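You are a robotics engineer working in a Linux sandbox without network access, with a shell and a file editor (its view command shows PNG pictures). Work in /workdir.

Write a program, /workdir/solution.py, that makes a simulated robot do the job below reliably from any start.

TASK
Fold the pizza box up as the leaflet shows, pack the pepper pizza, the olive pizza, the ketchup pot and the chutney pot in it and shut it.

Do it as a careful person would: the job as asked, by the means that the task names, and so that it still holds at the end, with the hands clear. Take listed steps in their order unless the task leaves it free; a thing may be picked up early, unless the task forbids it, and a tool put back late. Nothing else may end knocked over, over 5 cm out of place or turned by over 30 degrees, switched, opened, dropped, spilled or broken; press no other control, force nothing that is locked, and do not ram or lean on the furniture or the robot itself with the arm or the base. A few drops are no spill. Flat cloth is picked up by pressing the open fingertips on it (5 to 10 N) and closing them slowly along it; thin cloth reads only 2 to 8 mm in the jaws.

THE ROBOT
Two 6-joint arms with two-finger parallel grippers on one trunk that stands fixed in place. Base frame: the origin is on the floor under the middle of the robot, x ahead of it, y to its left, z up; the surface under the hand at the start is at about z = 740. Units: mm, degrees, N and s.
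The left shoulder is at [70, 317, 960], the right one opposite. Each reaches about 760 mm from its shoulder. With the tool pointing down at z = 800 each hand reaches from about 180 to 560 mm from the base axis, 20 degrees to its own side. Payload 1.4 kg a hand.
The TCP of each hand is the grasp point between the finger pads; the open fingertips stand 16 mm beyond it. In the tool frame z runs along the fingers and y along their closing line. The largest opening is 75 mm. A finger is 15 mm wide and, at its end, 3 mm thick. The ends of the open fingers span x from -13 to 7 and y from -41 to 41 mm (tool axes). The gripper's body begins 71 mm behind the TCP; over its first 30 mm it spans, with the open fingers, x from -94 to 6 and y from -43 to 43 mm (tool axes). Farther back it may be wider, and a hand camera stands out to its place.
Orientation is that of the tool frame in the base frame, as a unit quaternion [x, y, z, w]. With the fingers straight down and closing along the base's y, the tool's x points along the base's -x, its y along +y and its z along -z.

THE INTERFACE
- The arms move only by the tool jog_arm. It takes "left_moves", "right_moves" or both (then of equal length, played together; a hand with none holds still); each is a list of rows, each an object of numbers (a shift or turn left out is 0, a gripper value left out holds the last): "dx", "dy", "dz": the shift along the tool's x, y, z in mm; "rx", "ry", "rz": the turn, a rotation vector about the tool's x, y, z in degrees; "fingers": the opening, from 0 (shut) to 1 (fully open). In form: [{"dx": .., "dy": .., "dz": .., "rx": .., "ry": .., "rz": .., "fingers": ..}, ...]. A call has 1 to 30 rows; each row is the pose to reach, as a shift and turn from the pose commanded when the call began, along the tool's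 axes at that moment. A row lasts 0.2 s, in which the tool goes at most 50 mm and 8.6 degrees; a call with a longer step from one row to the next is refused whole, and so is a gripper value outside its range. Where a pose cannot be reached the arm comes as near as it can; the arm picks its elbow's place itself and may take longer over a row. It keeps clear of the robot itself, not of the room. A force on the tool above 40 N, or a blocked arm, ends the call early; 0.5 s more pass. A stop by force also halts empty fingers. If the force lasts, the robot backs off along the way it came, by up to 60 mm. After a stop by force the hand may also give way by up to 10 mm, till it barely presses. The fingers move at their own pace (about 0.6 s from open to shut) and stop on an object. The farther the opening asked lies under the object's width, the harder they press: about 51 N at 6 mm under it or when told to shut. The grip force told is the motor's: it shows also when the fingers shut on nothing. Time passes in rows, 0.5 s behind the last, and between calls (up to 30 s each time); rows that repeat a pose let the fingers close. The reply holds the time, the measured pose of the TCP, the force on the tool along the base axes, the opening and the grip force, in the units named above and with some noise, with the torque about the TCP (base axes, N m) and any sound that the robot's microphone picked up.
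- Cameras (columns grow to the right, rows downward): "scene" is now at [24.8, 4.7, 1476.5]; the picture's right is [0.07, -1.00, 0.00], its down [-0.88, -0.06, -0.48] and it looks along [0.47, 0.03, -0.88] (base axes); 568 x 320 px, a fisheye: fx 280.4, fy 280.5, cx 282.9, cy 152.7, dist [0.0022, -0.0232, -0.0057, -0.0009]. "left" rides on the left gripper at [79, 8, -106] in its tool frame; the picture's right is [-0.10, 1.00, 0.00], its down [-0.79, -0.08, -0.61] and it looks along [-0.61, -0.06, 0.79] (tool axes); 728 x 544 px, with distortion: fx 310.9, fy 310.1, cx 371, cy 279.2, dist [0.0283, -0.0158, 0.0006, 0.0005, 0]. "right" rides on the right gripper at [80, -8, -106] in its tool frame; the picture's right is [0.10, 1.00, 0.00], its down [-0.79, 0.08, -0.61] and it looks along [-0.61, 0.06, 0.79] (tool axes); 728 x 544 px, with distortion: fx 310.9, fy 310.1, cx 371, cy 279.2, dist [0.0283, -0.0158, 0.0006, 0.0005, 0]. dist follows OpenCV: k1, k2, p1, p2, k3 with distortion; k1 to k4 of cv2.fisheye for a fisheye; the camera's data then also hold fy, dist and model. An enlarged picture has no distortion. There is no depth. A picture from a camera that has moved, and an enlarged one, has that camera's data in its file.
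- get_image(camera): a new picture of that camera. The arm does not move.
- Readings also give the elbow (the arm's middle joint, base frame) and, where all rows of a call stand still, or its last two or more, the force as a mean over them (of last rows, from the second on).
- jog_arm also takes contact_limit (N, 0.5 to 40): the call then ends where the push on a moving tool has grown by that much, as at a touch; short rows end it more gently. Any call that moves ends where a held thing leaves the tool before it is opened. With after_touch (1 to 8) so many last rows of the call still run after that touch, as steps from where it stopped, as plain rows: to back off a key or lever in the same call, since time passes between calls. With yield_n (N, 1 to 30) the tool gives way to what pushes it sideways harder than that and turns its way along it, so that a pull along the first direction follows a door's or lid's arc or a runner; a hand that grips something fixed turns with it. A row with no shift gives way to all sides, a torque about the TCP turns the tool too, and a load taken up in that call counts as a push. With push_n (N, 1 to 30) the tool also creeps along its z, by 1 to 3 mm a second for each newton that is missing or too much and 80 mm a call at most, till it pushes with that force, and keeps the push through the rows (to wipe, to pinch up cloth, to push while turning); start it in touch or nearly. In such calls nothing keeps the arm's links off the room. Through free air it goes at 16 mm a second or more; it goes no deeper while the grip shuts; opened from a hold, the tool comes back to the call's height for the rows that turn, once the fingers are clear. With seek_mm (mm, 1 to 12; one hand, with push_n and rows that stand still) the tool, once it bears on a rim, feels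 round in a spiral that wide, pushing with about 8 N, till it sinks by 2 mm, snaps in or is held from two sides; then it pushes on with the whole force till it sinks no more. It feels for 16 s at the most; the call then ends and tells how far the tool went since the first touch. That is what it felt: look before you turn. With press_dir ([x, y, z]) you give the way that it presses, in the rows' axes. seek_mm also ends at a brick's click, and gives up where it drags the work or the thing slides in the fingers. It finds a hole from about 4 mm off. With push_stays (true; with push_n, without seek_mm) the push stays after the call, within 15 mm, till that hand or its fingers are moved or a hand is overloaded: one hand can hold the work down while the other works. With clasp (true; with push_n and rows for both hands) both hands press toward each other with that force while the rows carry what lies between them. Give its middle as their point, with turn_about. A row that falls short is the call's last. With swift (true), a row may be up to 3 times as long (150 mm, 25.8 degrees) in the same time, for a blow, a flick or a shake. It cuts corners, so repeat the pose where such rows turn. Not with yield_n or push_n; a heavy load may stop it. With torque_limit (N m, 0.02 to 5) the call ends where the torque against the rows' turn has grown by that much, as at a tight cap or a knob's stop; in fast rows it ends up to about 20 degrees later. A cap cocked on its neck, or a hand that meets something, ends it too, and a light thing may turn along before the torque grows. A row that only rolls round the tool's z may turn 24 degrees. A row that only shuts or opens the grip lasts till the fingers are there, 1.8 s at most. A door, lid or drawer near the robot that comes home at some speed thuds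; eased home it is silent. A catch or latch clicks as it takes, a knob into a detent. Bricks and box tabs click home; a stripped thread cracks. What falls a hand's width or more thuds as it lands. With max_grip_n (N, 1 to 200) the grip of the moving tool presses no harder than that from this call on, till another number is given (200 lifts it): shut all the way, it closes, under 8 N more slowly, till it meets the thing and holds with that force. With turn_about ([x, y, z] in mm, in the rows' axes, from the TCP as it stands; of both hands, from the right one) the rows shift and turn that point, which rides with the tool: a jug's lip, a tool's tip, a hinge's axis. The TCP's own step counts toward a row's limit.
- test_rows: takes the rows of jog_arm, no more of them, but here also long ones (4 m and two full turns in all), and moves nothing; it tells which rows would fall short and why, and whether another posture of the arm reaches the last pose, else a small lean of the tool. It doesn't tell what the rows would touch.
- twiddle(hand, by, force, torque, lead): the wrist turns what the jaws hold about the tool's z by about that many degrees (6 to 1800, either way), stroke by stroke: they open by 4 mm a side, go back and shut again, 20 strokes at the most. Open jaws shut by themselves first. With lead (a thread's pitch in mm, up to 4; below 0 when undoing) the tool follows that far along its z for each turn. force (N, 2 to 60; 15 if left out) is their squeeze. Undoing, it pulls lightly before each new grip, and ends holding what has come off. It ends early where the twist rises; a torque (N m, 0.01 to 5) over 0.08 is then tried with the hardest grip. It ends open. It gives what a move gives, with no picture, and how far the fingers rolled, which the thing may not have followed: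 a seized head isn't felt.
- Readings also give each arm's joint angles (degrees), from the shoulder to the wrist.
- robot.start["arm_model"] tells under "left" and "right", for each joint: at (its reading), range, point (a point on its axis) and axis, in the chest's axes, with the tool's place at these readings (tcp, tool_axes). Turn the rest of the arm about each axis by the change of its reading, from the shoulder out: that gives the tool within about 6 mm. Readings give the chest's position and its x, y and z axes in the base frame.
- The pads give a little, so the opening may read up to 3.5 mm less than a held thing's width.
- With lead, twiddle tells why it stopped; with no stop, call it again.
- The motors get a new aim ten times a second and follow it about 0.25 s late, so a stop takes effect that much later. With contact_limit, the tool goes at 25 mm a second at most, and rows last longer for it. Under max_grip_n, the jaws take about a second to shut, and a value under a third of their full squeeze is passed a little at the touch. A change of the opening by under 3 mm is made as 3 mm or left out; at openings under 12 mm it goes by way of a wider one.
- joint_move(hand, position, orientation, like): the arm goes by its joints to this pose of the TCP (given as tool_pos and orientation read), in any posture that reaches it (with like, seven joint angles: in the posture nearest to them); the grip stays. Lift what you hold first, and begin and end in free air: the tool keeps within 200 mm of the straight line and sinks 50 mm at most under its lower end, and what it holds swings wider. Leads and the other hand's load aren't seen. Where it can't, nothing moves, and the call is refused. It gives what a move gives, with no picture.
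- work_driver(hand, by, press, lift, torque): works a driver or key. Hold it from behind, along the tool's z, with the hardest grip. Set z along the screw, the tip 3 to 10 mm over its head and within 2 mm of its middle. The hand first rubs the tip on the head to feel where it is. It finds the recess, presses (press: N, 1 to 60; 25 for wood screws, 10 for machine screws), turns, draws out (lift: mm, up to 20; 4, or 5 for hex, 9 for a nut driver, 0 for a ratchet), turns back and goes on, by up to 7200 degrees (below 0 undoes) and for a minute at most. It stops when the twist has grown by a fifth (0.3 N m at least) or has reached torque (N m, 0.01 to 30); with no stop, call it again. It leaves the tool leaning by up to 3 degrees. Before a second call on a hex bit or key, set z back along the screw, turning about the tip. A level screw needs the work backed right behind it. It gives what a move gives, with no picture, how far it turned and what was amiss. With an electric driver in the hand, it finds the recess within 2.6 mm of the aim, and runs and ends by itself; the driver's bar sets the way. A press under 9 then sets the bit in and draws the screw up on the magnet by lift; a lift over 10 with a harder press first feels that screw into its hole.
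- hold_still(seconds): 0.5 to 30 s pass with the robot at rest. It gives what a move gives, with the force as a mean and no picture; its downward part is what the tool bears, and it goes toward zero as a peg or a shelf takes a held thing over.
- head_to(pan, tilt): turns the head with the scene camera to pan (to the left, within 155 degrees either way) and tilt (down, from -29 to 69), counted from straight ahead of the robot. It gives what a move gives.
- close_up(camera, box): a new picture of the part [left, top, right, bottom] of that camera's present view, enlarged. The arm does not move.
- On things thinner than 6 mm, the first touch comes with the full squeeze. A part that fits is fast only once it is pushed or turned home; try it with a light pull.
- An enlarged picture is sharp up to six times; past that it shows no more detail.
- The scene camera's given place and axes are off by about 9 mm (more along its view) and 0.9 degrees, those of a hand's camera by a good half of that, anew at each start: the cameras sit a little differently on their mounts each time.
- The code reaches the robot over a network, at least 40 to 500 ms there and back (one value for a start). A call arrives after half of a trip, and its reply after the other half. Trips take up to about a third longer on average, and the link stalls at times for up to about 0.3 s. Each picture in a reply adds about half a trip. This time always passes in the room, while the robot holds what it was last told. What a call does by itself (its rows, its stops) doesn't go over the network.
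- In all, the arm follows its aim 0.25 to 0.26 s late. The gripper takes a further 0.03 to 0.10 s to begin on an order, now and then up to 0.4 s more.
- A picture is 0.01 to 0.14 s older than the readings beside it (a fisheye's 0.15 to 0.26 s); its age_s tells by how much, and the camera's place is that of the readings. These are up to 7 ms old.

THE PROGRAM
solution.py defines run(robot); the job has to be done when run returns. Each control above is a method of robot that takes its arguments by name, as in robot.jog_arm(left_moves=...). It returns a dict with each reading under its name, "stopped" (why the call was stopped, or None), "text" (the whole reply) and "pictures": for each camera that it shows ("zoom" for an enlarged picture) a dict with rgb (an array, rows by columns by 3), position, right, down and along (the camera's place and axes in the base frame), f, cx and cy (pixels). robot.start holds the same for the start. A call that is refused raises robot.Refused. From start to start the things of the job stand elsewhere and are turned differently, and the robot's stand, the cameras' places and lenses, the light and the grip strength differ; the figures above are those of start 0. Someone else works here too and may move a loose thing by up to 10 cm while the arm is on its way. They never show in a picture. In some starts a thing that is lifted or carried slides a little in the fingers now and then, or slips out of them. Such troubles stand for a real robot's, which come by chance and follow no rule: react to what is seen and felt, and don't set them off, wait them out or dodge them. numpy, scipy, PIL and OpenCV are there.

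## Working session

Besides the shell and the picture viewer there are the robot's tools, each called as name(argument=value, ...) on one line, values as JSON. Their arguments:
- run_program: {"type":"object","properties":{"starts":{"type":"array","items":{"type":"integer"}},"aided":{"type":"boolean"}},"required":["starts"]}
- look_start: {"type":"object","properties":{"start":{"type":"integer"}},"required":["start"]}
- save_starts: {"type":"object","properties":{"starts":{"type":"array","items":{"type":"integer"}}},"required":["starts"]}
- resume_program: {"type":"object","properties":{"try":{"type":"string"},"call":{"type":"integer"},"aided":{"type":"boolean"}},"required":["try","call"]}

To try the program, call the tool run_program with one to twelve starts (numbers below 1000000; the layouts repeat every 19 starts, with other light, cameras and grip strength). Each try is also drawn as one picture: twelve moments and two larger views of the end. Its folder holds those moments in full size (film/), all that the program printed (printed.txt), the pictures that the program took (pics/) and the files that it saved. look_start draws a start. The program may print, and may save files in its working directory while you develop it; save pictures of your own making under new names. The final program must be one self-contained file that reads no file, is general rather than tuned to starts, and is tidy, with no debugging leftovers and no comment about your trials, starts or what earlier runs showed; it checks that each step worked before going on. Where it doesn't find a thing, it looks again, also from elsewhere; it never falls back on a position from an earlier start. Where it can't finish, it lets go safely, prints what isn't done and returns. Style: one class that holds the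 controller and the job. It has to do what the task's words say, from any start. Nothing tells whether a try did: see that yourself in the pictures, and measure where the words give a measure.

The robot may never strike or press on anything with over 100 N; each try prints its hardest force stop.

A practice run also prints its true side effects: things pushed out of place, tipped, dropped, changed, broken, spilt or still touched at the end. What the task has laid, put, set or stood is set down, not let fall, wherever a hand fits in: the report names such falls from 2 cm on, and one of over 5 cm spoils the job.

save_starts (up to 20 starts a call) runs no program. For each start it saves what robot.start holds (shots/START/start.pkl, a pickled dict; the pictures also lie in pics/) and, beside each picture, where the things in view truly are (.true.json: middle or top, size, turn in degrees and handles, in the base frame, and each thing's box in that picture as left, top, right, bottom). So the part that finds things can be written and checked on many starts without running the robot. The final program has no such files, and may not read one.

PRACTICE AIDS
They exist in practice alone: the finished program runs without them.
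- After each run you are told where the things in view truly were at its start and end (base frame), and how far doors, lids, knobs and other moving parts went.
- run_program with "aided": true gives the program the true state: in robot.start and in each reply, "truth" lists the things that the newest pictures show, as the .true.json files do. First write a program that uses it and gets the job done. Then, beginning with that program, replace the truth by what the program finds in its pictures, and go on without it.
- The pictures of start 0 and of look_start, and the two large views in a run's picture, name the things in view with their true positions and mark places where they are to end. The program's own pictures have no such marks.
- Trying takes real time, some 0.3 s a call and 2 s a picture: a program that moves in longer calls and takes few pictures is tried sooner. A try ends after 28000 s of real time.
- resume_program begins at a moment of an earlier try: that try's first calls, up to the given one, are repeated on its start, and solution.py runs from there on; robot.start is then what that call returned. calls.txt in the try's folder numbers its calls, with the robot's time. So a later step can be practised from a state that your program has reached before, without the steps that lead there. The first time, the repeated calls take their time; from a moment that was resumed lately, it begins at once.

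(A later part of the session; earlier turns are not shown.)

```bash
cd /workdir; cat src/d_plan.py src/e_fold.py
```

```text
    # ---------------------------------------------------------------- choosing hands and postures

    @staticmethod
    def tool_axes(push, back=0.0, lean=0.0, flip=1):
        """Fingers down and closing along the way of the push; leaning back from that way, and sideways."""
        upright = np.stack([np.cross(flip * push, -Z), flip * push, -Z], 1)
        return turn(back * np.cross(push, Z)) @ upright @ about(1, lean)

    @staticmethod
    def option(axes, places, opening, finger=0, cost=0.0, **more):
        """One way to do a step: the places that a fingertip passes in the box frame, with the tool's axes."""
        places = np.array(places, float)
        axes = np.broadcast_to(axes, (len(places), 3, 3))
        return dict(axes=axes, tcp=places - axes @ vec(0, finger * opening / 2, TIP), opening=opening,
                    finger=finger, cost=cost, **more)

    def clear_of_card(self, options, angles, skip, wanted=8.0):
        """The options in which the hand keeps off the panels that it isn't meant to touch."""
        balls = self.hand_balls(options[0]['opening'])
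        middles = np.array([o['tcp'][:, None] + balls[:, :3] @ o['axes'].transpose(0, 2, 1) for o in options])
        distance = (self.card_distance(middles, angles, skip) - balls[:, 3]).min((1, 2))
        return [dict(o, cost=o['cost'] + max(wanted - d, 0) / wanted) for o, d in zip(options, distance) if d > 0]

    @staticmethod
    def tightness(room, least, ample):
        """The cost of having little room."""
        return np.where(room > least, 5 * np.maximum((ample - room) / (ample - least), 0) ** 3, np.inf)

    def rate(self, hand, options, boxes, avoid=None):
        """The cost of each option for a hand, with the box at each of these places; and the joint angles."""
        origin, frame = self.box_frame(boxes)
        frame = frame[:, None, None]
        tcp = origin[:, None, None] + apply(frame, [o['tcp'] for o in options])
        q = self.solve(hand, tcp, frame @ np.array([o['axes'] for o in options]))
        margin = self.joint_margin(hand, q).min(-1)
        usable = (margin > 1) & (abs(np.diff(q[..., 5])).max(-1, initial=0) < 150)
        middles, radii = self.arm_balls(hand, q[usable], options[0]['opening'])
        room = np.full(margin.shape, -1.0)
        avoid = self.loose_things() if avoid is None else avoid
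        near = self.things_distance(middles, [name for name in self.things if name not in avoid]) + 8
        guarded = box_distance(self.arm_balls(hand, q[usable] - self.offsets[hand], options[0]['opening'])[0], *PLATFORM) - 14
        room[usable] = (np.minimum(self.room_distance(middles), np.minimum(near, guarded)) - radii).min((-1, -2))
        cost = [o['cost'] for o in options] + self.tightness(margin, 1, 15) + self.tightness(room, 4, 26)
        if 'foot' in options[0]:
            feet = origin[:, None] + apply(frame[:, 0], [o['foot'] for o in options])
            cost = cost + self.tightness(self.table_room(feet), 6, 25)
        return cost, q

    def choose(self, works, holds, boxes, fares, hands=HANDS):
        """The cheapest place for the box, with an option for the working hand and one for the other."""
        best = (np.inf, self.box, None, None)
        for hand in hands:
            work_cost, work_q = self.rate(hand, works, boxes)
            order = np.argsort(work_cost.min(1) + fares)[:np.isfinite(work_cost.min(1)).sum()]
            if len(order) == 0:
                continue
            order = order[np.unique(np.int32(np.linspace(0, 1, 90) ** 2 * (len(order) - 1)))]
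            if holds is None:
                n, i = order[0], work_cost[order[0]].argmin()
                best = min(best, (fares[n] + work_cost[n, i], boxes[n], dict(works[i], hand=hand), None), key=lambda plan: plan[0])
                continue
            hold_cost, hold_q = self.rate(OTHER[hand], holds, boxes[order])
            bound = work_cost[order].min(1) + hold_cost.min(1) + fares[order]
            for m in np.argsort(bound):
                if bound[m] >= best[0]:
                    break
                n = order[m]
                i, j = (np.argsort(cost)[:min(most, np.isfinite(cost).sum())] for cost, most in ((work_cost[n], 24), (hold_cost[m], 70)))
                gap = self.gap(self.arm_balls(hand, work_q[n, i][:, None, works[0].get('alone', 0):], works[0]['opening']),
                               self.arm_balls(OTHER[hand], hold_q[m, j][None, :, -1:], holds[0]['opening'])).min(-1)
                total = fares[n] + work_cost[n, i][:, None] + hold_cost[m, j] + self.tightness(gap, 18, 60)
                a, b = np.unravel_index(total.argmin(), total.shape)
                if total[a, b] < best[0]:
                    best = (total[a, b], boxes[n], dict(works[i[a]], hand=hand), dict(holds[j[b]], hand=OTHER[hand]))
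        return best

    def hold_options(self, spots, angles):
        """Ways to press the base on the table with the shut fingers."""
        options = []
        tilts = [(0, 0)] + list(itertools.product((20, 36), range(0, 360, 45)))
        for spot, (tilt, toward), roll in itertools.product(spots, tilts, range(0, 360, 60)):
            axes = turn(tilt * vec(*cos_sin(toward), 0)) @ about(2, roll) @ np.diag([-1.0, 1, -1])
            options.append(self.option(axes, [vec(*spot[:2], CARD + 60), vec(*spot[:2], CARD)], 0, cost=spot[2] + (tilt / 50) ** 2, spot=vec(*spot[:2], CARD), foot=vec(*spot[:2], 0)))
        return self.clear_of_card(options, angles, ['base'] + [name for name in angles if self.lies_flat(name, angles)])

    def lies_flat(self, name, angles):
        return name == 'base' or (abs(angles[name]) < 8 and self.lies_flat(PANELS[name][0], angles))

    # ---------------------------------------------------------------- strokes

    def on_panel(self, name, point, **changes):
        """Where a point of the flat blank lies in the box frame, with some creases at other angles."""
        angles = dict(self.angles, **{key.replace('_', ' '): value for key, value in changes.items()})
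        axes, shift = self.panel_frames(angles)[name]
        return shift + axes @ vec(*point)

    def stroke(self, way, place, force=(0, 0, 0), opening=None, axes=None):
        """The waypoint for the working fingertip of an option at a place in the box frame, or in the option's own."""
        origin, frame = self.box_frame(way.get('frame'))
        return self.waypoint(way['hand'], origin + frame @ place, frame @ (way['axes'][0] if axes is None else axes),
                             way['opening'] if opening is None else opening, way['finger'], frame @ vec(*force))

    def felt(self, way):
        """Where the working fingertip is, in the box frame."""
        origin, frame = self.box_frame(way.get('frame'))
        return (self.fingertip(way['hand'], way['finger']) - origin) @ frame

    def press(self, hold, brace=0.0):
        """Presses the base on the table, bracing it against a push from its front."""
        hand, spot = hold['hand'], hold['spot']
        self.settle(hand, self.stroke(hold, spot + 10 * Z))
        self.move({hand: [self.stroke(hold, spot - 3 * Z)]}, 5)
        spot = self.felt(hold)
        force = vec(0, -brace, -24)
        self.move({hand: [self.stroke(hold, spot, share * force) for share in (0.33, 0.67, 1)]}, 8)
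        self.bear_down(hand, self.stroke(hold, spot, force), 0, 23)
        self.st('hold', hand)

    def let_up(self, hold):
        spot = self.felt(hold)
        self.move({hold['hand']: [self.stroke(hold, spot, -6 * Z), self.stroke(hold, spot + 8 * Z), self.stroke(hold, spot + 68 * Z)]}, 20)

    def ear_pose(self, ear, flip, lean, angle, side):
        """The place between the fingertips and the tool's axes that hold an ear at these angles of its own and of its side."""
        sign, end = SIDES[ear.split()[0]], 1 if 'back' in ear else -1
        axes, shift = self.panel_frames({**self.angles, ear: angle, PANELS[ear][0]: side})[ear]
        grasp = np.stack([flip * end * Y, np.cross(-sign * X, flip * end * Y), -sign * X], 1) @ about(1, -flip * lean)
        return shift + axes @ vec(sign * 131, end * (93.1 + 40 - lean / 8), CARD / 2), axes @ grasp

    def ear_options(self, ear):
        """Ways to take an ear from above and turn it in, all the way or a part of it."""
        options, start = [], self.angles[ear]
        grasps = [(1, 0), (1, 14), (1, 28), (-1, -24), (-1, -12), (-1, 0), (-1, 12), (-1, 24)]
        for (flip, lean), askew, (most, cost) in itertools.product(grasps, (0, 24), ((145, 0), (132, 0.6), (100, 2.8), (80, 3.2))):
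            if most > 100 or start < 30:
                above = self.ear_pose(ear, flip, lean, start, 86)[0] + 50 * Z
                places, axes = zip(*[self.ear_pose(ear, flip, lean, angle, 86) for angle in np.linspace(start + askew, most, 5)])
                options.append(self.option(np.array([axes[0], *axes]), [above, *places], 44, cost=cost + (lean / 40) ** 2 + askew / 80,
                                           flip=flip, lean=lean, most=most, askew=askew))
        return options

    def fold_ear(self, way, ear):
        hand, side, most = way['hand'], self.angles[PANELS[ear][0]], way['most']

        def hold(angle, side, opening, height=0.0, askew=0.0):
            place = self.ear_pose(ear, way['flip'], way['lean'], angle, side)[0]
            axes = self.ear_pose(ear, way['flip'], way['lean'], angle + askew, side)[1]
            return self.stroke(way, place + height * Z, opening=opening, axes=axes)

        start, upright = self.angles[ear], np.clip(side, 84, 88)
        self.settle(hand, hold(start, side, 44, 30, way['askew']))
        self.move({hand: [hold(start, side, 44, 0, way['askew']), hold(start, side, 16, 0, way['askew']),
                          hold(start + way['askew'], upright, 0)]}, 10, rest=4, max_grip_n=25)
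        self.st('grip', hand)
        start += way['askew']
        self.doubts[ear] = 30
        for part in np.array_split(np.linspace(start, most, 24), 3):
            self.move({hand: [hold(angle, upright, 0) for angle in part]}, 12)
            self.st(f'ear {part[-1]:.0f}', hand)
        self.snap()
        self.call('hold_still', seconds=12 if most > 100 else 5)
        rest = 0.62 * most
        self.expect(20, **{ear: 0.6 * most - 2})
        self.doubts[PANELS[ear][0]] = 0 if self.locked else 6
        self.move({hand: [hold(angle, upright, 0) for angle in np.linspace(most, rest, 10)] + [hold(rest, upright, 30)] * 3 + [hold(rest, upright, 30, 55)]}, 15)
        self.st('rest', hand)

    def front_options(self):
        """Ways to raise the front wall with one finger and to fold its inner wall over with the other."""
        path = [(-210, 60, 32), (-199, 0, 10), (-199, 0, 32), (-115, 70, 32), (-180, 30, 40), (-112, 50, 40), (-112, 32, 23), (-122, 12, 0), (-122, 75, 0)]
        return [self.option([self.tool_axes(Y, back, lean, flip) for _, _, back in path], [(x, y, z) for y, z, _ in path], OPEN, -flip,
                            (lean / 35) ** 2 + abs(x) / 100, x=x, lean=lean, flip=flip)
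                for x, lean, flip in itertools.product((-20, 0, 20), (-26, -13, 0, 13, 26), (1, -1))]

    def lift_front(self, way, push):
        """Bends the flat front wall up a little by its edge, then gets a fingertip under it and swings it up."""
        hand, low = way['hand'], 5 * abs(cos_sin(way['lean'])[1])

        def hook(back, angle, radius, push=0.0, lift=0.0, height=0.0):
            c, s = cos_sin(angle)
            place = vec(way['x'], -96.6 - radius * c, radius * s + low + height)
            return self.stroke(way, place, (0, push * c + lift * s, lift * c - push * s), axes=self.tool_axes(Y, back, way['lean'], way['flip']))

        def meet_edge(back, push):
            self.settle(hand, hook(back, 0, 114, height=8))
            self.move({hand: [hook(back, 0, 111, height=-3)]}, 4)
            ground = self.felt(way)[2] - low - 1
            self.move({hand: [hook(back, 0, 102.7, share * push, -3, ground) for share in (0, 0.3, 0.6, 0.8, 1, 1)]}, 6)
            self.st('edge', hand, way['finger'])

        if self.on_panel('inner wall', (0, -199, 0))[2] < 7:
            meet_edge(10, push)
            self.move({hand: [hook(10, angle, 102.7 - angle / 10, push * (1 - angle / 120), 3) for angle in np.linspace(3, 33, 8)]}, 10)
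            self.st('up', hand, way['finger'])
            self.move({hand: [hook(10, 16, 102, 8), hook(10, 6, 103, 2), hook(10, 7, 118)]}, 12)
        meet_edge(32, 10)
        for stages in (((4, 100, 10, 3), (20, 96, 10, 3)), ((20, 96, 10, 3), (45, 80, 4, 3)), ((45, 80, 4, 3), (76, 72, 1, 3))):
            self.move({hand: [hook(32, *stage) for stage in np.linspace(*stages, 6)]}, 8)
            self.st(f'lift {stages[1][0]}', hand, way['finger'])
        self.move({hand: [hook(32, angle, radius) for angle, radius in ((60, 76), (45, 80), (28, 88), (26, 130), (50, 150))]}, 14)
        self.st('rest', hand, way['finger'])

    def astride(self, way, y, z, back, opening=OPEN, push=0.0, load=(0, 0, 0), asked=None):
        """The waypoint with the outer fingertip at a place by the front wall and pushing, the inner one bearing a load."""
        row = self.stroke(way, vec(way['x'], y, z), push * Y, opening, self.tool_axes(Y, back, way['lean'], way['flip']))
        row[:6] += self.spring(way['hand'], row[:6], vec(0, -way['finger'] * opening / 2, TIP), self.box_frame()[1] @ vec(*load))
        return np.r_[row[:6], opening if asked is None else asked]

    def fold_inner_wall(self, way):
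        """Pushes the front wall upright and folds the inner wall over the ears. The wall top has to give first, which
        takes a short lever; a long one then does the rest gently, so that the ears stay where they are."""
        hand, wall, bent = way['hand'], self.angles['front wall'], self.angles['wall top'] + self.angles['inner wall']

        def over(bend, back, radius, gap, force, wall=90, off=0):
            upright, place = (self.on_panel('inner wall', (0, -153.3 - radius, -off), front_wall=angle, wall_top=min(bend, 90),
                                            inner_wall=max(bend - 90, 0)) for angle in (90, wall))
            (c, s), (ahead, down) = cos_sin(back), cos_sin(bend)
            opening = max((upright[1] + 98.1 + gap) / c, 14)
            return self.astride(way, place[1] - opening * c, place[2] - opening * s + 8 * abs(cos_sin(way['lean'])[1]), back, opening,
                                2 * (gap == 0), (0, force * max(ahead, 0), -force * down))

        def push_up(radius):
            self.settle(hand, over(bent, 40, radius, 10, 0, max(wall - 16, 12), 2))
            self.move({hand: [over(bent, 40, radius, 10, 0, angle, 2) for angle in np.linspace(wall - 10, 90, 12)]}, 8)
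            self.st('wall', hand, -way['finger'])

        def fold(stages):
            for stage in stages:
                self.move({hand: [over(*stage)]}, 6, rest=1, max_grip_n=200)
                self.st(f'over {stage[0]}', hand, -way['finger'])

        def behind(angle):
            _, y, z = self.on_panel('front wall', (0, -152, -1), front_wall=angle)
            height = min(z - 4, 16)
            return self.astride(way, y + height / 4, min(z - height + max(angle - 70, 0) / 2, 45), 14, push=2 + angle / 30)

        if bent < 56:
            _, y, z = self.on_panel('inner wall', (0, -199.3, 0))
            self.move({hand: [self.astride(way, min(y, -150) - 45, height, 40, 14) for height in (z + 30, z - 25)]}, 20)
            if bent < 28:
                push_up(17)
                fold([(18, 40, 17, 10, 11), (32, 40, 17, 9, 13), (46, 40, 18, 9, 12), (60, 39, 19, 9, 10), (72, 36, 20, 9, 8)])
                wall, bent = 52, 32
                self.move({hand: [over(bend, 40, 19, 10, 0) for bend in (55, 40)] + [over(bent, 40, 19, 10, 0, angle, 6) for angle in (80, 60, 40)]}, 10)
                self.st('back', hand, -way['finger'])
            push_up(30)
            stages = [(36, 40, 30, 9, 6), (48, 40, 30, 9, 8), (62, 38, 30, 9, 7), (76, 33, 30, 8, 6), (90, 24, 31, 5, 6)]
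            fold([stage for stage in stages if stage[0] > bent])
        else:
            _, y, z = self.on_panel('front wall', (0, -152, -1))
            self.move({hand: [self.astride(way, y - 12, 100, 14)]}, 20)
            self.settle(hand, self.astride(way, y - 12, z + 15, 14))
            self.move({hand: [self.astride(way, y - 12, max(z - 16, 1), 14)]}, 10)
            self.move({hand: [behind(angle) for angle in np.linspace(wall, 90, 12)]}, 8)
            self.move({hand: [self.astride(way, -98.1, 44, back, push=5) for back in (20, 27, 34, 40)]}, 8)
            fold([(54, 40, 30, 0, 0), (72, 33, 31, 0, 3), (90, 24, 31, 0, 6)])
        fold([(110, 15, 32, 0, 8), (125, 11, 34, 0, 6), (140, 7, 36, 0, 4), (150, 3, 39, 0, 3)])

    def seat_tabs(self, way):
        """Pinches the double wall flat and draws it down, till its tabs click into their slots."""
        hand = way['hand']
        for height in (15, 13, 11):
            self.move({hand: [self.astride(way, -98.1, height, 0, 28, 3)]}, 6, max_grip_n=200)
            self.move({hand: [self.astride(way, -98.1, height, 0, 12, 3, asked=0)]}, 4, rest=6)
            self.st('pinch', hand, way['finger'])
            if self.reading[hand + '_grip_width'] < 12:
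                for grip in (20, 12, 5):
                    self.move({hand: [self.astride(way, -98.1, 10, 0, 10, load=-20 * Z, asked=0)]}, 4, rest=6, max_grip_n=grip)
                    self.st(f'eased {grip}', hand, way['finger'])
            if 'click' in self.heard:
                break
        top = self.felt(dict(way, finger=0))[1] - 1.5
        self.move({hand: [self.astride(way, -98.1 - gap, 14, 0, 10 + 2 * gap) for gap in (5, 10, 20, 32)] + [self.astride(way, -130, 80, 0, 74)]}, 15, max_grip_n=200)
        self.st('rest', hand, way['finger'])
        if 'click' not in self.heard:
            self.settle(hand, self.astride(way, top, 66, 0, 3))
            self.move({hand: [self.astride(way, top, 53, 0, 3, load=-force * Z) for force in (0, 10, 20)]}, 4, rest=3)
            self.st('top', hand)
            self.move({hand: [self.astride(way, top, height, 0, 3) for height in (56, 90)]}, 15)
```

```bash
cd /workdir; cat src/f_straddle.py src/g_slide.py
```

```text
    # ---------------------------------------------------------------- folding a panel with one hand

    def straddle_options(self, name):
        """Ways to fold a panel with one hand: one finger pins its parent down, the other takes its edge."""
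        hinge, push, width, shifts = self.crease_of(name)
        options = []
        for shift, lean, flip in itertools.product(shifts, (-26, -13, 0, 13), (1, -1)):
            middle = hinge + shift * np.cross(push, Z)
            near, far = middle + (OPEN - 6 - width) * push, middle + (width + 6) * push
            axes = [self.tool_axes(push, -tilt, lean, flip) for tilt in (0, 0, 20, TILT + 3, TILT)]
            options.append(self.option(axes, [near + 65 * Z, near, near, near, far], OPEN, flip, (lean / 25) ** 2,
                                       foot=middle + 15 * push, hinge=middle, push=push, width=width, lean=lean, flip=flip))
        family = [other for other in self.angles if name in (other, PANELS[other][0])]
        return self.clear_of_card(options, self.angles, family + [other for other in PANELS if self.lies_flat(other, self.angles)]) or options

    @staticmethod
    def crease_of(name):
        """A flat panel's crease, the way from its edge to the crease, its width and places along it."""
        if name == 'flap':
            return vec(0, 329.5, CARD / 2), -Y, 41.9, (-45, 0, 45)
        sign = SIDES[name.split()[0]]
        if name.endswith('wing'):
            return vec(sign * 97.1, 252, CARD / 2), -sign * X, 42.2, (-32, 0, 32)
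        return vec(sign * 101.6, 0, CARD / 2), -sign * X, 49.9, (-60, -30, 0, 30, 60)

    def span(self, width, foothold, depth, angle):
        """The tool's tilt and opening at which the outer finger holds a panel at this angle, its edge so deep in the jaws."""
        c, s = cos_sin(angle)
        ahead, up = foothold + width * c + CARD / 2 * s, width * s - CARD / 2 * c - CARD / 2
        tilt = min(np.degrees(np.arctan2(up, ahead) - np.arcsin(min(depth / np.hypot(ahead, up), 1))), TILT)
        if angle - tilt < 90 and angle < 90 + TILT:
            return tilt, np.dot((ahead, up), cos_sin(tilt))
        radius = min(foothold * cos_sin(TILT)[1] + CARD, width - 12)
        ahead, up = foothold + radius * c + CARD / 2 * s, radius * s - CARD / 2 * c - CARD / 2
        return np.degrees(np.arctan2(up, ahead)), np.hypot(ahead, up)

    def straddle(self, way, angle, goal):
        """One stroke that bends a panel on from this angle. Gives the angle at which it should come to rest."""
        hand, flip, push, width = way['hand'], way['flip'], way['push'], way['width']
        frame = self.box_frame(way['frame'])[1]
        c, s = cos_sin(angle)
        for foothold in np.arange(width + 7, 0, -0.5):
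            depth = min(width * s, max(width - foothold * cos_sin(TILT)[1], 12))
            if self.span(width, foothold, depth, angle)[1] < OPEN - 6:
                break
        foot = way['hinge'] + foothold * push + (CARD / 2 + 6 * abs(cos_sin(way['lean'])[1])) * Z

        def pose(place, tilt, opening, press, lift, asked):
            axes = self.tool_axes(push, -tilt, way['lean'], flip)
            row = self.stroke(way, place, -press * Z, opening, axes)
            q = self.stroke(way, place, opening=opening, axes=axes)[:6]
            row[:6] += self.spring(hand, q, vec(0, -flip * opening / 2, TIP), frame @ axes @ (-lift * Z))
            return np.r_[row[:6], asked]

        tilt, opening = self.span(width, foothold, depth, angle)
        lift = -3 if angle < 6 else 0
        self.settle(hand, pose(foot + 8 * Z, tilt, OPEN, 0, 0, OPEN))
        self.move({hand: [pose(foot - 3 * Z, tilt, OPEN, 0, 0, OPEN)]}, 4)
        foot = self.felt(way)
        trim = self.trim[hand]
        self.move({hand: [pose(foot, tilt, OPEN, press, lift, OPEN) for press in (10, 24)]}, 6)
        self.bear_down(hand, pose(foot, tilt, OPEN, 24, lift, OPEN), flip, 22)
        squeeze = np.interp(angle, [4, 20], [20, 12])
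        self.move({hand: [pose(foot, tilt, opening, 26, lift, opening - 8)]}, 6, rest=3, max_grip_n=squeeze)
        self.st(f'squeeze{squeeze:.0f} a{angle:.0f} d{foothold:.0f} h{depth:.0f} t{tilt:.0f} w{opening:.0f}', hand, flip)
        slack = self.reading[hand + '_grip_width'] - opening
        reached, steep, held = angle, 0.0, True
        limit = min(goal, 134 if angle > 31 else 52 + 0.8 * angle)
        while reached < limit and held:
            rows = []
            for _ in range(4 if reached < 8 else 3):
                reached = min(reached + 4 + reached / 30, limit)
                tilt, opening = self.span(width, foothold, depth, reached)
                steep = np.clip((reached - tilt - 25) / 25, 0, 1)
                opening += slack * (1 - steep)
                rows.append(pose(foot, tilt, opening, 26, 3 * (1 - steep), opening - 8 + 6.5 * steep))
                if np.dot((foothold, 0) + width * vec(*cos_sin(reached)), cos_sin(tilt)) < 2:
                    limit = reached
                if reached == limit:
                    break
            held = self.move({hand: rows}, 6, holding=steep < 0.9, max_grip_n=(squeeze if reached < 25 else 12) + 5 * steep)
            self.st(f'to {reached:.0f} t{tilt:.0f} w{opening:.0f}', hand, flip)
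            held &= self.reading[hand + '_grip_width'] < opening + 4.5 and (depth > 10 or self.reading[hand + '_gripper_force'] > 1.5)
            lacking = np.clip(self.force(hand)[2], 20, 26) - self.force(hand)[2]
            self.trim[hand] = self.trim[hand] + self.spring(hand, rows[-1][:6], TIP * Z, -np.clip(lacking, -6, 6) * Z) * [1, 1, 1, 0, 0, 0]
        if held and goal > reached > 130 and foothold > 0.72 * width:
            self.trim[hand] = trim
            return 0.67 * self.press_over(way, np.r_[(foot - (foot - way['hinge']) @ push * push)], tilt, goal) - 8
        foot, opening, tilt = np.r_[self.felt(way)[:2], foot[2]], self.reading[hand + '_grip_width'], max(tilt, 25 * steep)
        if held or depth > 10:
            stages = (min(opening + 8, OPEN), 20), ((opening + OPEN) / 2, 15), (OPEN, 10)
            self.move({hand: [pose(foot, tilt, wider, press, 0, wider) for wider, press in stages]}, 8, max_grip_n=200)
            opening = OPEN
        self.trim[hand] = trim
        self.move({hand: [pose(foot + height * Z, tilt, wider, 0, 0, wider) for height, wider in ((8, opening), (25, OPEN))]}, 14, rest=2, max_grip_n=200)
        self.st('rest', hand, flip)
        return max(0.58 * (reached - 13), angle)

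    def press_over(self, way, crease, tilt, goal):
        """Presses an overhanging panel down with the outer finger, as the hand comes upright. Gives the angle that it reached."""
        hand, push, outer = way['hand'], way['push'], dict(way, finger=-way['flip'])

        def bent():
            offset = self.felt(outer) - crease
            return np.degrees(np.arctan2(offset[2], -offset @ push)), np.hypot(offset @ push, offset[2])

        def pose(angle, tilt, force):
            c, s = cos_sin(angle)
            return self.stroke(outer, crease + radius * (s * Z - c * push), 8 * push * min(force / 15, 1) - force * Z, self.opening[hand],
                               self.tool_axes(push, -tilt, way['lean'], way['flip']))

        start, radius = bent()
        stages = [(start, tilt, 19), (start + 4, 22, 19), (start + 10, 4, 19), (goal, -6, 16), (goal, -6, 21), (goal, -6, 26), (goal, -6, 31)]
        for first, last in zip(stages, stages[1:]):
            self.move({hand: [pose(*stage) for stage in np.linspace(first, last, 5)[1:]]}, 6, max_grip_n=200)
            self.st(f'over {last[1]} {last[2]} felt {bent()[0]:.0f} r{bent()[1]:.0f} from {start:.0f} r{radius:.0f}', hand, -way['flip'])
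            if last[1] < 10 and (bent()[0] > goal or self.force(hand)[2] > 28):
                break
        reached = bent()[0]
        self.call('hold_still', seconds=10); self.st('dwell', hand, -way['flip'])
        self.move({hand: [pose(*stage) for stage in np.linspace((145, 0, 0), (65, 0, 0), 6)]}, 8)
        self.move({hand: [self.stroke(outer, crease + height * Z - 18 * push, opening=OPEN, axes=self.tool_axes(push, -20, way['lean'], way['flip']))
                          for height in (radius + 10, 60)]}, 14, rest=2)
        self.st('rest', hand, -way['flip'])
        return reached

    # ---------------------------------------------------------------- sliding the box

    def grip_options(self, sides, ys):
        """Ways to take an upright side from above."""
        options = []
        for side, y, lean, flip in itertools.product(sides, ys, (-32, -16, 0, 16, 32), (1, -1)):
            angle, sign = self.angles[side + ' side'], SIDES[side]
            place = self.on_panel(side + ' side', (sign * 131, y, CARD / 2))
            if angle > 55 and self.things_distance(self.in_room(place - sign * 18 * X)) > 4:
                axes = self.tool_axes(-sign * X, min(90 - angle, 5), lean, flip)
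                options.append(self.option(axes, [place + 55 * Z, place], 30, cost=(lean / 60) ** 2, spot=place, side=side))
        skip = [name for name in PANELS if name.endswith('side') or self.lies_flat(name, self.angles) or abs(self.angles[name]) < 20 and name.endswith('ear')]
        return self.clear_of_card(options, self.angles, skip, 4) if options else []

    def drag_options(self):
        """Ways to press both open fingertips on the base of the flat blank."""
        return [self.option(about(2, roll) @ self.tool_axes(Y, 0, lean), [(x, y, 60), (x, y, CARD)], OPEN, cost=1 + (lean / 30) ** 2,
                            spot=vec(x, y, CARD), foot=vec(x, y, 0))
                for x, y, roll, lean in itertools.product((-40, 40), (-40, 50), range(0, 360, 45), (-20, 0, 20))]

    def slide(self, goal):
        """Slides the box over the table toward a new place: by one of its sides, or the flat blank under the fingertips."""
        boxes = self.slide_path(goal)
        options = self.grip_options(SIDES, (-55, 0, 55)) or self.drag_options()
        plans = []
        for hand in HANDS:
            cost, q = self.rate(hand, options, boxes)
            cost[1:][abs(np.diff(q[:, :, 1, 5], axis=0)) > 90] = np.inf
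            total = np.maximum.accumulate(cost) + 2.0 * np.arange(9)[::-1, None]
            total[:2] = np.inf
            last, best = np.unravel_index(total.argmin(), total.shape)
            plans.append((total[last, best], last, dict(options[best], hand=hand)))
        cost, last, way = min(plans, key=lambda plan: plan[0])
        if not np.isfinite(cost):
            raise Trouble('no hand can move the box')
        self.note('slide', cost, last, way)
        hand, place, gripped = way['hand'], way['spot'], 'side' in way
        self.approach(way)
        frames = np.c_[self.resampled(boxes[:last + 1], 16), np.full(16, way['frame'][3])]
        frames[:, :3] += np.linspace(self.box - boxes[0], np.zeros(3), 16)
        if gripped:
            self.settle(hand, self.stroke(way, place + 30 * Z))
            self.move({hand: [self.stroke(way, place), self.stroke(way, place, opening=0)]}, 12, rest=4, max_grip_n=25)
            self.move({hand: [self.stroke(dict(way, frame=frame), place + 3 * Z, opening=0) for frame in frames]}, 14)
        else:
            self.settle(hand, self.stroke(way, place + 10 * Z))
            self.move({hand: [self.stroke(way, place - 3 * Z)]}, 5)
            place = self.felt(way)
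            self.move({hand: [self.stroke(dict(way, frame=frame), place, -10 * Z) for frame in frames]}, 10)
            end = dict(way, frame=frames[-1])
            self.move({hand: [self.stroke(end, place + (place - self.felt(end)) * [1, 1, 0], -10 * Z)]}, 10)
        way['frame'] = frames[-1]
        self.set_box(frames[-1])
        if gripped:
            self.settle(hand, self.stroke(way, place + Z, opening=0))
        self.st('slid', hand)
        self.move({hand: [self.stroke(way, place + Z)] * 3 + [self.stroke(way, place + 55 * Z)]}, 20)

    def shape_points(self, angles):
        """Points on the outlines of all panels, in the box frame."""
        points = np.vstack([shift + np.c_[outline, np.full(len(outline), CARD / 2)] @ axes.T
                            for outline, (axes, shift) in zip(self.outlines, self.panel_frames(angles).values())])
        points = points[np.argsort(-np.linalg.norm(points - points.mean(0), axis=1))]
        return points[np.unique(np.round(points / [22, 22, 60]), axis=0, return_index=True)[1]]

    def box_room(self, boxes, angles):
        """How much room the box has at these places: from other things, and from falling off the table."""
        origin, frame = self.box_frame(boxes)
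        points = origin[..., None, :] + self.shape_points(angles) @ np.swapaxes(frame, -1, -2)
        borne = origin[..., None, :] + BORNE @ np.swapaxes(frame, -1, -2)
        near = self.things_distance(points, [name for name in self.things if name not in self.loose_things()])
        return np.minimum(np.minimum(self.room_distance(points + 0.2 * (points - TABLE) * Z), near).min(-1), self.table_room(borne).min(-1))

    def table_room(self, points):
        pose, half = self.table
        return -box_distance((points[..., :2] - pose[:2]) @ about(2, pose[2])[:2, :2], -half, half)

    def slide_map(self):
        """A lattice of places round the box, the room that it has at each, and the fare for the cheapest slide there."""
        steps = np.stack(np.meshgrid(np.arange(-17, 18), np.arange(-17, 18), np.arange(-8, 9), indexing='ij'), -1)
        boxes = self.box + steps * [20, 20, 7.5]
        room = np.array([self.box_room(layer, self.angles) for layer in boxes])
        toll = np.where(room > min(room[17, 17, 8] - 2, -3), np.clip(15 - room, 0, 20) / 60, np.inf)
        strides = np.linalg.norm(steps[16:19, 16:19, 7:10] * [0.08, 0.08, 0.11], axis=-1)
        fares = np.where(steps.any(-1), np.inf, 0)
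        for _ in range(45):
            fares = np.minimum(fares, grey_erosion(fares, structure=-strides, mode='nearest') + toll)
        return boxes, room, fares

    def slide_path(self, goal):
        """Nine places along the cheapest slide toward a goal."""
        boxes, _, fares = self.slide_map()
        index = np.array(np.unravel_index((np.linalg.norm(boxes - goal, axis=-1) + np.where(fares < np.inf, 0, 1e4)).argmin(), fares.shape))
        path = [boxes[tuple(index)]]
        while fares[tuple(index)] > 0:
            around = np.clip(index + np.array(list(itertools.product((-1, 0, 1), repeat=3))), 0, np.subtract(fares.shape, 1))
            index = around[fares[tuple(around.T)].argmin()]
            path.insert(0, boxes[tuple(index)])
        path = np.array(path)
        for _ in range(3):
            path[1:-1] = (path[:-2] + 2 * path[1:-1] + path[2:]) / 4
        return self.resampled(path, 9)

    @staticmethod
    def resampled(path, count):
        return np.transpose([np.interp(np.linspace(0, len(path) - 1, count), np.arange(len(path)), column) for column in path.T])

    def placements(self, *shapes):
        """Places that the box can be slid to, with room for these shapes too, and the fare for each."""
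        boxes, room, fares = self.slide_map()
        keep = (fares < np.inf) & ((room > 6) | (fares == 0))
        boxes, room, fares = boxes[keep], room[keep], fares[keep]
        keep = (self.random.random(len(fares)) < 900 / len(fares)) | (fares == 0)
        boxes, room, fares = boxes[keep], room[keep], fares[keep]
        for angles in shapes:
            keep = self.box_room(boxes, angles) > np.where(fares > 0, 15, 4)
            boxes, room, fares = boxes[keep], room[keep], fares[keep]
        return boxes, fares + (fares > 0) * (1.2 + np.maximum(abs(boxes[:, 1] + 60) - 170, 0) / 100 + np.maximum(25 - room, 0) / 15)
```

```bash
cd /workdir; cat src/h_pack.py src/i_shut.py
```

```text
    # ---------------------------------------------------------------- packing

    @staticmethod
    def relative(pose, frame):
        """A pose on the table (x, y, turn), seen from another."""
        return np.r_[(pose[:2] - frame[:2]) @ about(2, frame[2])[:2, :2], pose[2] - frame[2]]

    @staticmethod
    def absolute(pose, frame):
        return np.r_[frame[:2] + about(2, frame[2])[:2, :2] @ pose[:2], frame[2] + pose[2]]

    def loose_things(self):
        """The things that aren't in the box."""
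        return [name for name, pose in self.things.items() if name == 'tray' or abs(self.relative(pose, self.box)[:2]).max() > 90]

    def grasp_options(self, name, step=30):
        """Ways to hold a pizza or a pot, in its own frame."""
        middle, depth, opening, step = (18, 7, 70, 180) if name.endswith('pizza') else (29, 12, 66, step)
        options = []
        for roll, lean in itertools.product(range(0, 360, step), LEANS):
            axes = about(2, roll) @ self.tool_axes(Y, 0, lean)
            place = middle * Z + axes @ vec(2, 0, depth)
            options.append(self.option(axes, [place + 70 * Z, place], opening, cost=(lean / 35) ** 2, spot=place, lean=lean))
        return options

    def rim_options(self):
        """Ways to hold the tray by its rim, in its own frame."""
        spots = [(sign * 73, y, -sign * X) for sign in (1, -1) for y in (-115, -37, 61)]
        spots += [(x, sign * 148, -sign * Y) for sign in (1, -1) for x in (-45, 0, 45)]
        things = {name: self.relative(pose, self.things['tray']) for name, pose in self.things.items()}
        balls, options = self.hand_balls(26), []
        for (x, y, inward), back, lean, flip in itertools.product(spots, (0, 18), (-32, -16, 0, 16, 32), (1, -1)):
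            place, axes = vec(x, y, 6 + abs(lean) / 12), self.tool_axes(inward, back, lean, flip)
            middles = place + (balls[:, :3] - TIP * Z) @ axes.T + TABLE * Z
            room = (self.things_distance(middles, ['tray'], things) - balls[:, 3]).min()
            if room > 0:
                cost = (lean / 60) ** 2 + back / 40 + self.tightness(room, 0, 10) / 3
                options.append(self.option(axes, [place + 55 * Z, place], 26, cost=cost, spot=place))
        return options

    def tray_outline(self, trays):
        x, y = np.meshgrid(np.linspace(-75, 75, 5), np.linspace(-150, 150, 9))
        origin, frame = self.box_frame(trays)
        return origin[..., None, :] + np.c_[x.ravel(), y.ravel(), np.full(x.size, 2)] @ np.swapaxes(frame, -1, -2)

    def tray_moves(self):
        """Places that the tray can be drawn to: their fares, and for the best holds their costs and the arm's balls on the way."""
        tray = self.things['tray']
        moves = np.array(list(itertools.product(np.arange(-300, 31, 30.0), np.arange(-270, 271, 30.0), (-50, -25, 0, 25, 50))))
        moves = moves[np.argsort(np.linalg.norm(moves, axis=1))]
        for share in (1, 0.6, 0.3):
            outline = self.tray_outline(tray + share * moves)
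            room = np.minimum(self.room_distance(outline + 30 * Z), self.table_room(outline) + 55).min(-1)
            moves = moves[room >= min(room[0] - 2 + 10 * share, 12)]
        costs, balls = [], []
        for hand in HANDS:
            cost, q = self.rate(hand, self.rim_options(), tray + moves, ())
            cost = np.where(abs(q[:, :, 1, 5] - q[0, :, 1, 5]) < 90, np.maximum(cost, cost[0]), np.inf)
            best = np.argsort(cost)[:, :5]
            costs.append(np.take_along_axis(cost, best, 1))
            balls.append(self.arm_balls(hand, np.linspace(q[0, best, 1], q[np.arange(len(q))[:, None], best, 1], 3, axis=2), 26))
        costs = np.concatenate(costs, 1) + 2.5 + np.linalg.norm(moves * [1, 1, 2.4], axis=1)[:, None] / 120
        costs[0] = 0
        keep = costs.min(1) < np.inf
        return tray + moves[keep], costs[keep], np.concatenate([middles for middles, _ in balls], 1)[keep], balls[0][1]

    def plan_packing(self, names):
        """Where the box and the tray have to stand for a hand to reach both. The first of the things counts most."""
        trays, rim_costs, rim_balls, radii = self.tray_moves()
        boxes, fares = self.placements()
        totals = rim_costs.min(1)[:, None] + fares
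        for name in names:
            options, pose = self.grasp_options(name, 60), self.relative(self.things[name], trays[0])
            picks = [self.absolute(pose, tray if (abs(pose[:2]) < [75, 150]).all() else trays[0]) for tray in trays]
            puts = [self.absolute(vec(*PLACES[name], 0), box) for box in boxes]
            cost = np.inf if name == names[0] else 4
            snug = self.snugness(options, self.absolute(vec(*PLACES[name], 0), self.box)[None], [name], -10)
            for hand in HANDS:
                pick, put = (self.rate(hand, options, np.array(poses), ())[0] for poses in (picks, puts))
                put += snug
                pick, put = (part.reshape(len(part), -1, len(LEANS)).min(1) for part in (pick, put))
                cost = np.minimum(cost, (pick[:, None] + put).min(-1))
            totals = totals + cost
        best = (totals[0].min(), boxes[totals[0].argmin()], trays[0])
        for m in np.argsort(totals[1:].min(1)) + 1:
            chosen = np.nonzero(totals[m] < best[0])[0]
            if len(chosen) == 0:
                break
            origin, frame = self.box_frame(boxes[chosen])
            tray_room, hand_room = (box_distance((points.reshape(-1, 3) - origin[:, None]) @ frame, *OPEN_BOX).reshape(-1, *points.shape[:-1])
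                                    for points in (self.tray_outline(np.linspace(trays[0], trays[m], 4)[1:]), rim_balls[m]))
            total = totals[m, chosen] + self.tightness(tray_room.min((1, 2)), 8, 28)
            total += (rim_costs[m] - rim_costs[m].min() + self.tightness((hand_room - radii).min((2, 3)), 3, 15)).min(1)
            best = min(best, (total.min(), boxes[chosen[total.argmin()]], trays[m]), key=lambda plan: plan[0])
        return best

    def draw_tray(self, goal):
        """Slides the tray by its rim."""
        start, options, plans = self.things['tray'], self.rim_options(), []
        for hand in HANDS:
            cost, q = self.rate(hand, options, np.linspace(start, goal, 3), ())
            cost = cost + self.snugness(options, np.linspace(start, goal, 3), self.things)
            cost = np.where(np.ptp(q[:, :, 1, 5], axis=0) < 90, cost.max(0), np.inf)
            plans.append((cost.min(), dict(options[cost.argmin()], hand=hand)))
        cost, way = min(plans, key=lambda plan: plan[0])
        if not np.isfinite(cost):
            raise Trouble('no hand can move the tray')
        self.note('tray', cost, way)
        hand, place = way['hand'], way['spot']

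        def hold(tray, opening, height=0.0):
            return self.stroke(dict(way, frame=tray), place + height * Z, opening=opening)

        self.park(OTHER[hand])
        self.travel(hand, hold(start, 26, 55), rest=2)
        start = self.sight(hand, 'tray')
        self.settle(hand, hold(start, 26, 18))
        self.settle(hand, hold(start, 26), 6)
        self.move({hand: [hold(start, 0)]}, rest=6, max_grip_n=40)
        self.st('rim', hand)
        held = self.reading[hand + '_grip_width'] > 0.8
        if held:
            self.move({hand: [hold(tray, 0, 1) for tray in np.linspace(start, goal, 16)]}, 8, rest=2)
            for name, pose in self.things.items():
                if (abs(self.relative(pose, start)[:2]) < [75, 150]).all():
                    self.things[name] = self.absolute(self.relative(pose, start), goal)
            self.things['tray'] = goal
        end = goal if held else start
        self.move({hand: [hold(end, 18, 1)] * 3 + [hold(end, 18, 55)]}, 15)

    def sight(self, hand, name):
        """The pose of the tray, a pizza or a pot as the hand over it sees it."""
        view, known = self.picture(hand), self.things[name]
        pose, _ = self.find_tray(view, known, 20) if name == 'tray' else self.find_thing(view, name, known, 25)
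        return np.r_[pose[:2], known[2] + (not name.endswith('pot')) * ((pose[2] - known[2] + 90) % 180 - 90)]

    def snugness(self, options, poses, skip, wider=0):
        """The cost of how near the hand comes to the card and to other things, for each option at each of these poses."""
        balls = self.hand_balls(options[0]['opening'] + wider)
        middles = np.array([o['tcp'][:, None] + balls[:, :3] @ o['axes'].transpose(0, 2, 1) for o in options])
        middles = np.array([origin + middles @ frame.T for origin, frame in zip(*self.box_frame(poses))])
        distance = np.minimum(self.things_distance(middles, skip), self.card_distance(self.in_box(middles), self.angles, ['base']))
        return self.tightness((distance - balls[:, 3]).min((-1, -2)), -1, 8) / 2

    def plan_carry(self, name):
        """The grasp for a thing, and its pose in the box."""
        options = self.grasp_options(name)
        turns = (0, 180) if name.endswith('pizza') else range(0, 360, 30)
        poses = np.array([self.things[name]] + [self.absolute(vec(*PLACES[name], angle), self.box) for angle in turns])
        plans = []
        for hand in HANDS:
            cost, q = self.rate(hand, options, poses, ())
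            cost[0] += self.snugness(options, poses[:1], [name, 'tray'])[0]
            cost[1:] += self.snugness(options, poses[1:], [name], -10)
            total = cost[0] + cost[1:] + abs(q[1:, :, 0, 5] - q[0, :, 0, 5]) / 300
            slot, best = np.unravel_index(total.argmin(), total.shape)
            plans.append((total[slot, best], dict(options[best], hand=hand), poses[1 + slot]))
        return min(plans, key=lambda plan: plan[0])

    def carry(self, name, way, goal):
        """Puts a thing into the box. Tells whether the hand kept it all the way."""
        hand, place, start = way['hand'], way['spot'], self.things[name]
        width = SIZES[name.split()[-1]][1]

        def hold(pose, opening, height=0.0):
            return self.stroke(dict(way, frame=pose), place + height * Z, opening=opening)

        def holding():
            return width - 15 < self.reading[hand + '_grip_width'] < width + 8

        self.park(OTHER[hand])
        self.travel(hand, hold(start, way['opening'], 70), rest=2)
        start = self.sight(hand, name)
        self.settle(hand, hold(start, way['opening'], 30))
        self.settle(hand, hold(start, way['opening']), 8)
        self.move({hand: [hold(start, 0)]}, rest=12, max_grip_n=3 if name.endswith('pizza') else 6)
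        self.st('grasp', hand)
        if not holding():
            self.move({hand: [hold(start, way['opening'])] * 3 + [hold(start, way['opening'], 70)]})
            return False
        ends = hold(start, 0, 68), hold(goal, 0, 68)
        between = np.linspace(*ends, 12)
        position, axes, _ = self.chain(hand, between[:, :6])
        level = axes[0] @ np.eye(3)
        rows = []
        for tcp, tool in zip(np.linspace(position[0], position[-1], 12), axes):
            swing = np.degrees(np.arctan2(np.cross(level[:, 1], tool[:, 1])[2], level[:, 1] @ tool[:, 1]))
            rows.append(np.r_[self.solve(hand, tcp, about(2, swing) @ level), 0])
        kept = self.move({hand: rows}, 16, holding=True) and holding()
        if kept:
            self.peek(hand)
            self.settle(hand, hold(goal, 0, 40))
            kept = self.move({hand: [hold(goal, 0, -1)]}, 5, rest=2, holding=True) and holding()
        self.st('set', hand)
        here = np.r_[self.aimed_joints(hand), width + 10]
        self.move({hand: [here] * 4})
        self.anchor(hand)
        position, axes = self.pose(hand)
        self.move({hand: [np.r_[self.solve(hand, position + height * Z, axes), width + 10] for height in (15, 40, 70)]}, 15)
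        if kept:
            self.things[name] = goal
        return kept

    # ---------------------------------------------------------------- shutting

    def lid_pose(self, way, wall, lid, reach):
        """The place of the shut fingertips and the tool's axes that push the lid so far from its crease."""
        swing = wall + lid
        back = np.interp(swing, [0, 60, 100, 130], [way['back'], 46, 46, 38])
        axes = self.tool_axes(-Y, back, way['lean'], way['flip'])
        on_face, corner = (self.on_panel('lid', (way['x'], 146.7 + s, -2), back_wall=wall, lid=lid) for s in (reach, 184))
        if swing < 62:
            return corner + (184 - reach) * self.tool_axes(-Y, back - 14)[:, 2], axes
        return on_face, axes

    def shut_options(self):
        """Ways to lift the lid by its far edge, to push the back wall upright and the lid down."""
        path = [(0, 0, 184), (5, 35, 160), (6, 72, 125), (0, 78, 3), (90, 40, 3)]
        options = []
        for x, lean, flip, back in itertools.product((-30, 0, 30), range(-36, 37, 12), (1, -1), (44, 34)):
            way = dict(x=x, lean=lean, flip=flip, back=back)
            places, axes = zip(*[self.lid_pose(way, *stage) for stage in path])
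            options.append(self.option(np.array([axes[0], *axes]), [places[0] + vec(0, 40, 70), *places], 0,
                                       cost=(lean / 45) ** 2 + abs(x) / 100 + (44 - back) / 30, foot=places[0], **way))
        return options

    def wall_options(self):
        """Ways to hold the front wall."""
        return [self.option(self.tool_axes(Y, 0, lean, flip), [(x, -93.2, 95), (x, -93.2, 20)], 34, cost=(lean / 45) ** 2 + abs(x) / 100,
                            spot=vec(x, -93.2, 20), lean=lean, flip=flip)
                for x, lean, flip in itertools.product((-30, 0, 30), range(-36, 37, 12), (1, -1))]

    def hold_wall(self, hold):
        hand, place = hold['hand'], hold['spot']
        self.settle(hand, self.stroke(hold, place + 44 * Z))
        self.settle(hand, self.stroke(hold, place), 10)
        self.move({hand: [self.stroke(hold, place, opening=0)]}, rest=5, max_grip_n=60)
        self.st('wall held', hand)

    def brace(self, hold, place, force):
        return self.stroke(hold, place, force * Y, 0, self.tool_axes(Y, -force / 3, hold['lean'], hold['flip']))

    def raise_lid(self, way, hold):
        hand = way['hand']

        def push(wall, lid, reach, shift=(0, 0, 0), force=(0, 0, 0)):
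            place, axes = self.lid_pose(way, wall, lid, reach)
            return self.stroke(way, place + shift, force, axes=axes)

        def go(tag, start, end, count=6, step=12, **more):
            self.move({hand: [push(*stage, **more) for stage in np.linspace(start, end, count)[1:]]}, step)
            self.show(tag, hand)

        self.settle(hand, push(0, 0, 184, (0, 40, 14)))
        self.settle(hand, push(0, 0, 184, (0, 14, 8)), 8)
        held = self.felt(hold)
        self.move({hand: [push(0, 0, 184, (0, 10, 2)), push(0, 0, 184, (0, 7, -3))]}, 4)
        self.show('table', hand)
        self.move({hand: [push(0, 0, 184, (0, 0, -1), (0, -force, -3)) for force in (0, 3, 6, 9)],
                   hold['hand']: [self.brace(hold, held + force * Y, force) for force in (0, 2, 4, 6)]}, 4)
        self.show('corner', hand)
        go('4', (0, 0, 182), (1, 3, 181), 4, 4, force=(0, -7, 0))
        self.move({hold['hand']: [self.brace(hold, held, 3)], hand: [push(*stage, force=(0, -3, 1)) for stage in np.linspace((1, 3, 181), (4, 12, 170), 5)]}, 8)
        self.show('16', hand)
        go('40', (4, 12, 170), (5, 35, 160))
        go('60', (5, 35, 160), (6, 54, 145))
        go('75', (6, 56, 145), (5, 70, 110))
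        go('low', (5, 70, 110), (0, 72, 30), 4)
        self.settle(hand, push(0, 78, 3, (0, 9, 5)), 8)
        self.move({hand: [push(0, 78, 3, (0, 7, -3)), push(0, 78, 3, (0, -1, -3))]}, 4)
        self.show('crease', hand)
        self.snap((0, 90, 60), 70)
        self.push_wall(way, hold, held)

    def push_wall(self, way, hold, held):
        hand = way['hand']
        shift = (self.felt(way) - self.lid_pose(way, 0, 78, 2)[0]) * [0, 1, 0]

        def push(wall, inward, lift):
            c, s = cos_sin(wall)
            place = vec(way['x'], 96.6 + 53.5 * c + 1.5 * s, 1.5 + (53.5 - 4 * s) * s)
            return self.stroke(way, place + shift, vec(0, -inward * c - lift * s, lift * c - inward * s), axes=self.lid_pose(way, wall, 40, 0)[1])

        self.move({hand: [push(0, force, 0) for force in (4, 8, 11)], hold['hand']: [self.brace(hold, held, force) for force in (4, 8, 11)]}, 5)
        self.show('pushed', hand)
        for part in np.array_split(np.linspace(0, 54, 18), 3):
            self.move({hand: [push(wall, 11 - wall / 14, min(2 + wall / 3, 6)) for wall in part]}, 5)
            self.show(f'wall {part[-1]:.0f}', hand)
        self.move({hand: [push(wall, 7 - (wall - 54) / 9, 6) for wall in np.linspace(57, 88, 10)]}, 5)
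        self.show('wall 90', hand)
        self.call('hold_still', seconds=10)
        self.move({hand: [push(wall, 0, 0) for wall in (75, 60, 45)] + [self.stroke(way, vec(way['x'], 200, 40) + shift, axes=self.lid_pose(way, 45, 0, 0)[1])],
                   hold['hand']: [self.stroke(hold, held, opening=0)]}, 8)
        self.move({hold['hand']: [self.stroke(hold, held + height * Z) for height in (0, 0, 0, 75)]}, 10, max_grip_n=200)
        self.show('off', hand)

    def lid_angles(self, swing):
        """How the back wall and the lid share a swing, pushed from where they rest."""
        wall, lid = self.angles['back wall'], self.angles['lid']
        wall = np.interp(swing, [min(wall + lid, 140), 143, 153], [min(wall, 85), 85, 90])
        return {'back wall': wall, 'lid': swing - wall}

    def on_lid(self, x, swing, reach):
        return self.on_panel('lid', (x, 146.7 + reach, -1), **self.lid_angles(swing))

    def tuck_options(self):
        """Ways to lower the lid with one finger and to tuck its flap in with the other."""
        rest, options = self.angles['back wall'] + self.angles['lid'], []
        for x, lean, flip, back in itertools.product((-25, 0, 25), range(-30, 31, 10), (1, -1), (16, 0, -18, -36)):
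            start = self.on_lid(x, rest, 160) + 25 * Y
            axes = [self.tool_axes(-Y, tilt, lean, flip) for tilt in (back, back, 0, -14, 10)]
            places = [start + 70 * Z, start, self.on_lid(x, 160, 155), self.on_lid(x, 172, 110), self.on_lid(x, 180, 118)]
            options.append(self.option(axes, places, OPEN, -flip, (lean / 35) ** 2 + abs(x) / 60 + (16 - back) / 45,
                                       x=x, lean=lean, flip=flip, back=back, alone=2))
        return options

    def post_options(self):
        """Ways to stand the shut fingers on the table, against the back wall."""
        return [self.option(self.tool_axes(-Y, 17, lean, flip), [(0, 135, 80), (0, 107, 0)], 0, cost=(lean / 40) ** 2,
                            spot=vec(0, 107, 0), foot=vec(0, 107, 0), lean=lean, flip=flip)
                for lean, flip in itertools.product(range(-30, 31, 10), (1, -1))]

    def shut_lid(self, way, post):
        hand, x, flare = way['hand'], way['x'], self.angles['flap']
        rest = self.angles['back wall'] + self.angles['lid']

        def tool(back):
            return self.tool_axes(-Y, back, way['lean'], way['flip'])

        def lower(swing, back, reach, shift=(0, 0, 0), down=0.0):
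            return self.stroke(way, self.on_lid(x, swing, reach) + shift, -down * Z, axes=tool(back))

        def tuck(swing, flap, back, force):
            place = self.on_panel('flap', (x, 329.5 + 28, 0), flap=flap, **self.lid_angles(swing))
            return self.stroke(dict(way, finger=way['flip']), place, force * Y, OPEN, tool(back))

        def go(tag, rows, step):
            self.move({hand: rows}, step)
            self.show(tag, hand, way['finger']); self.st('   outer', hand, -way['finger'])

        self.settle(hand, lower(rest, way['back'], 160, (0, 25, 50)))
        go('behind', [lower(rest, way['back'], 160, (0, 25, 0))], 15)
        go('120', [lower(swing, way['back'], 160) for swing in np.linspace(rest, 120, 6)], 12)
        go('145', [lower(swing, way['back'], 160, down=1) for swing in np.linspace(120, 145, 5)], 10)
        go('160', [lower(*stage, down=1.5) for stage in np.linspace((145, way['back'], 160), (160, 0, 155), 5)], 8)
        self.snap((0, -30, 70), 60)
        self.expect(3, back_wall=88)
        self.expect(25, lid=70)
        self.expect(10, flap=flare)
        self.glance(way)
        if self.angles['lid'] < 52 or self.reading[hand + '_gripper_force'] > 8:
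            self.expect(25, back_wall=50, lid=40)
            raise Trouble('the lid has not come down freely')
        spot = post['spot'] + x * X
        self.travel(post['hand'], self.stroke(post, spot + vec(0, 28, 80)))
        self.peek(post['hand'])
        self.settle(post['hand'], self.stroke(post, spot + vec(0, 14, 14)))
        self.press(dict(post, spot=spot))
        self.snap((0, -30, 70), 60)
        go('half', [tuck(*stage) for stage in np.linspace((161, flare, -1, 0), (162, 85, -4, 5), 5)], 6)
        go('in', [tuck(*stage) for stage in np.linspace((162, 85, -4, 5), (163, 110, -8, 10), 5)], 6)
        self.snap((0, -60, 70), 50)
        go('down', [tuck(*stage) for stage in np.linspace((163, 110, -8, 10), (172, 106, -14, 10), 6)], 5)
        go('eased', [tuck(*stage) for stage in np.linspace((172, 106, -14, 10), (171, 80, -10, 0), 4)], 6)
        self.snap((0, -60, 60), 50)
        go('rolled', [lower(172, back, 118, down=2) for back in (-4, 4, 10)], 6)
        go('home', [lower(swing, 10, 118, down=down) for swing, down in ((175, 4), (178, 6), (180, 8))], 4)
        go('let go', [lower(180, 10, 118, (0, 0, height)) for height in (0, 15, 70)], 12)
        self.let_up(post)
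```

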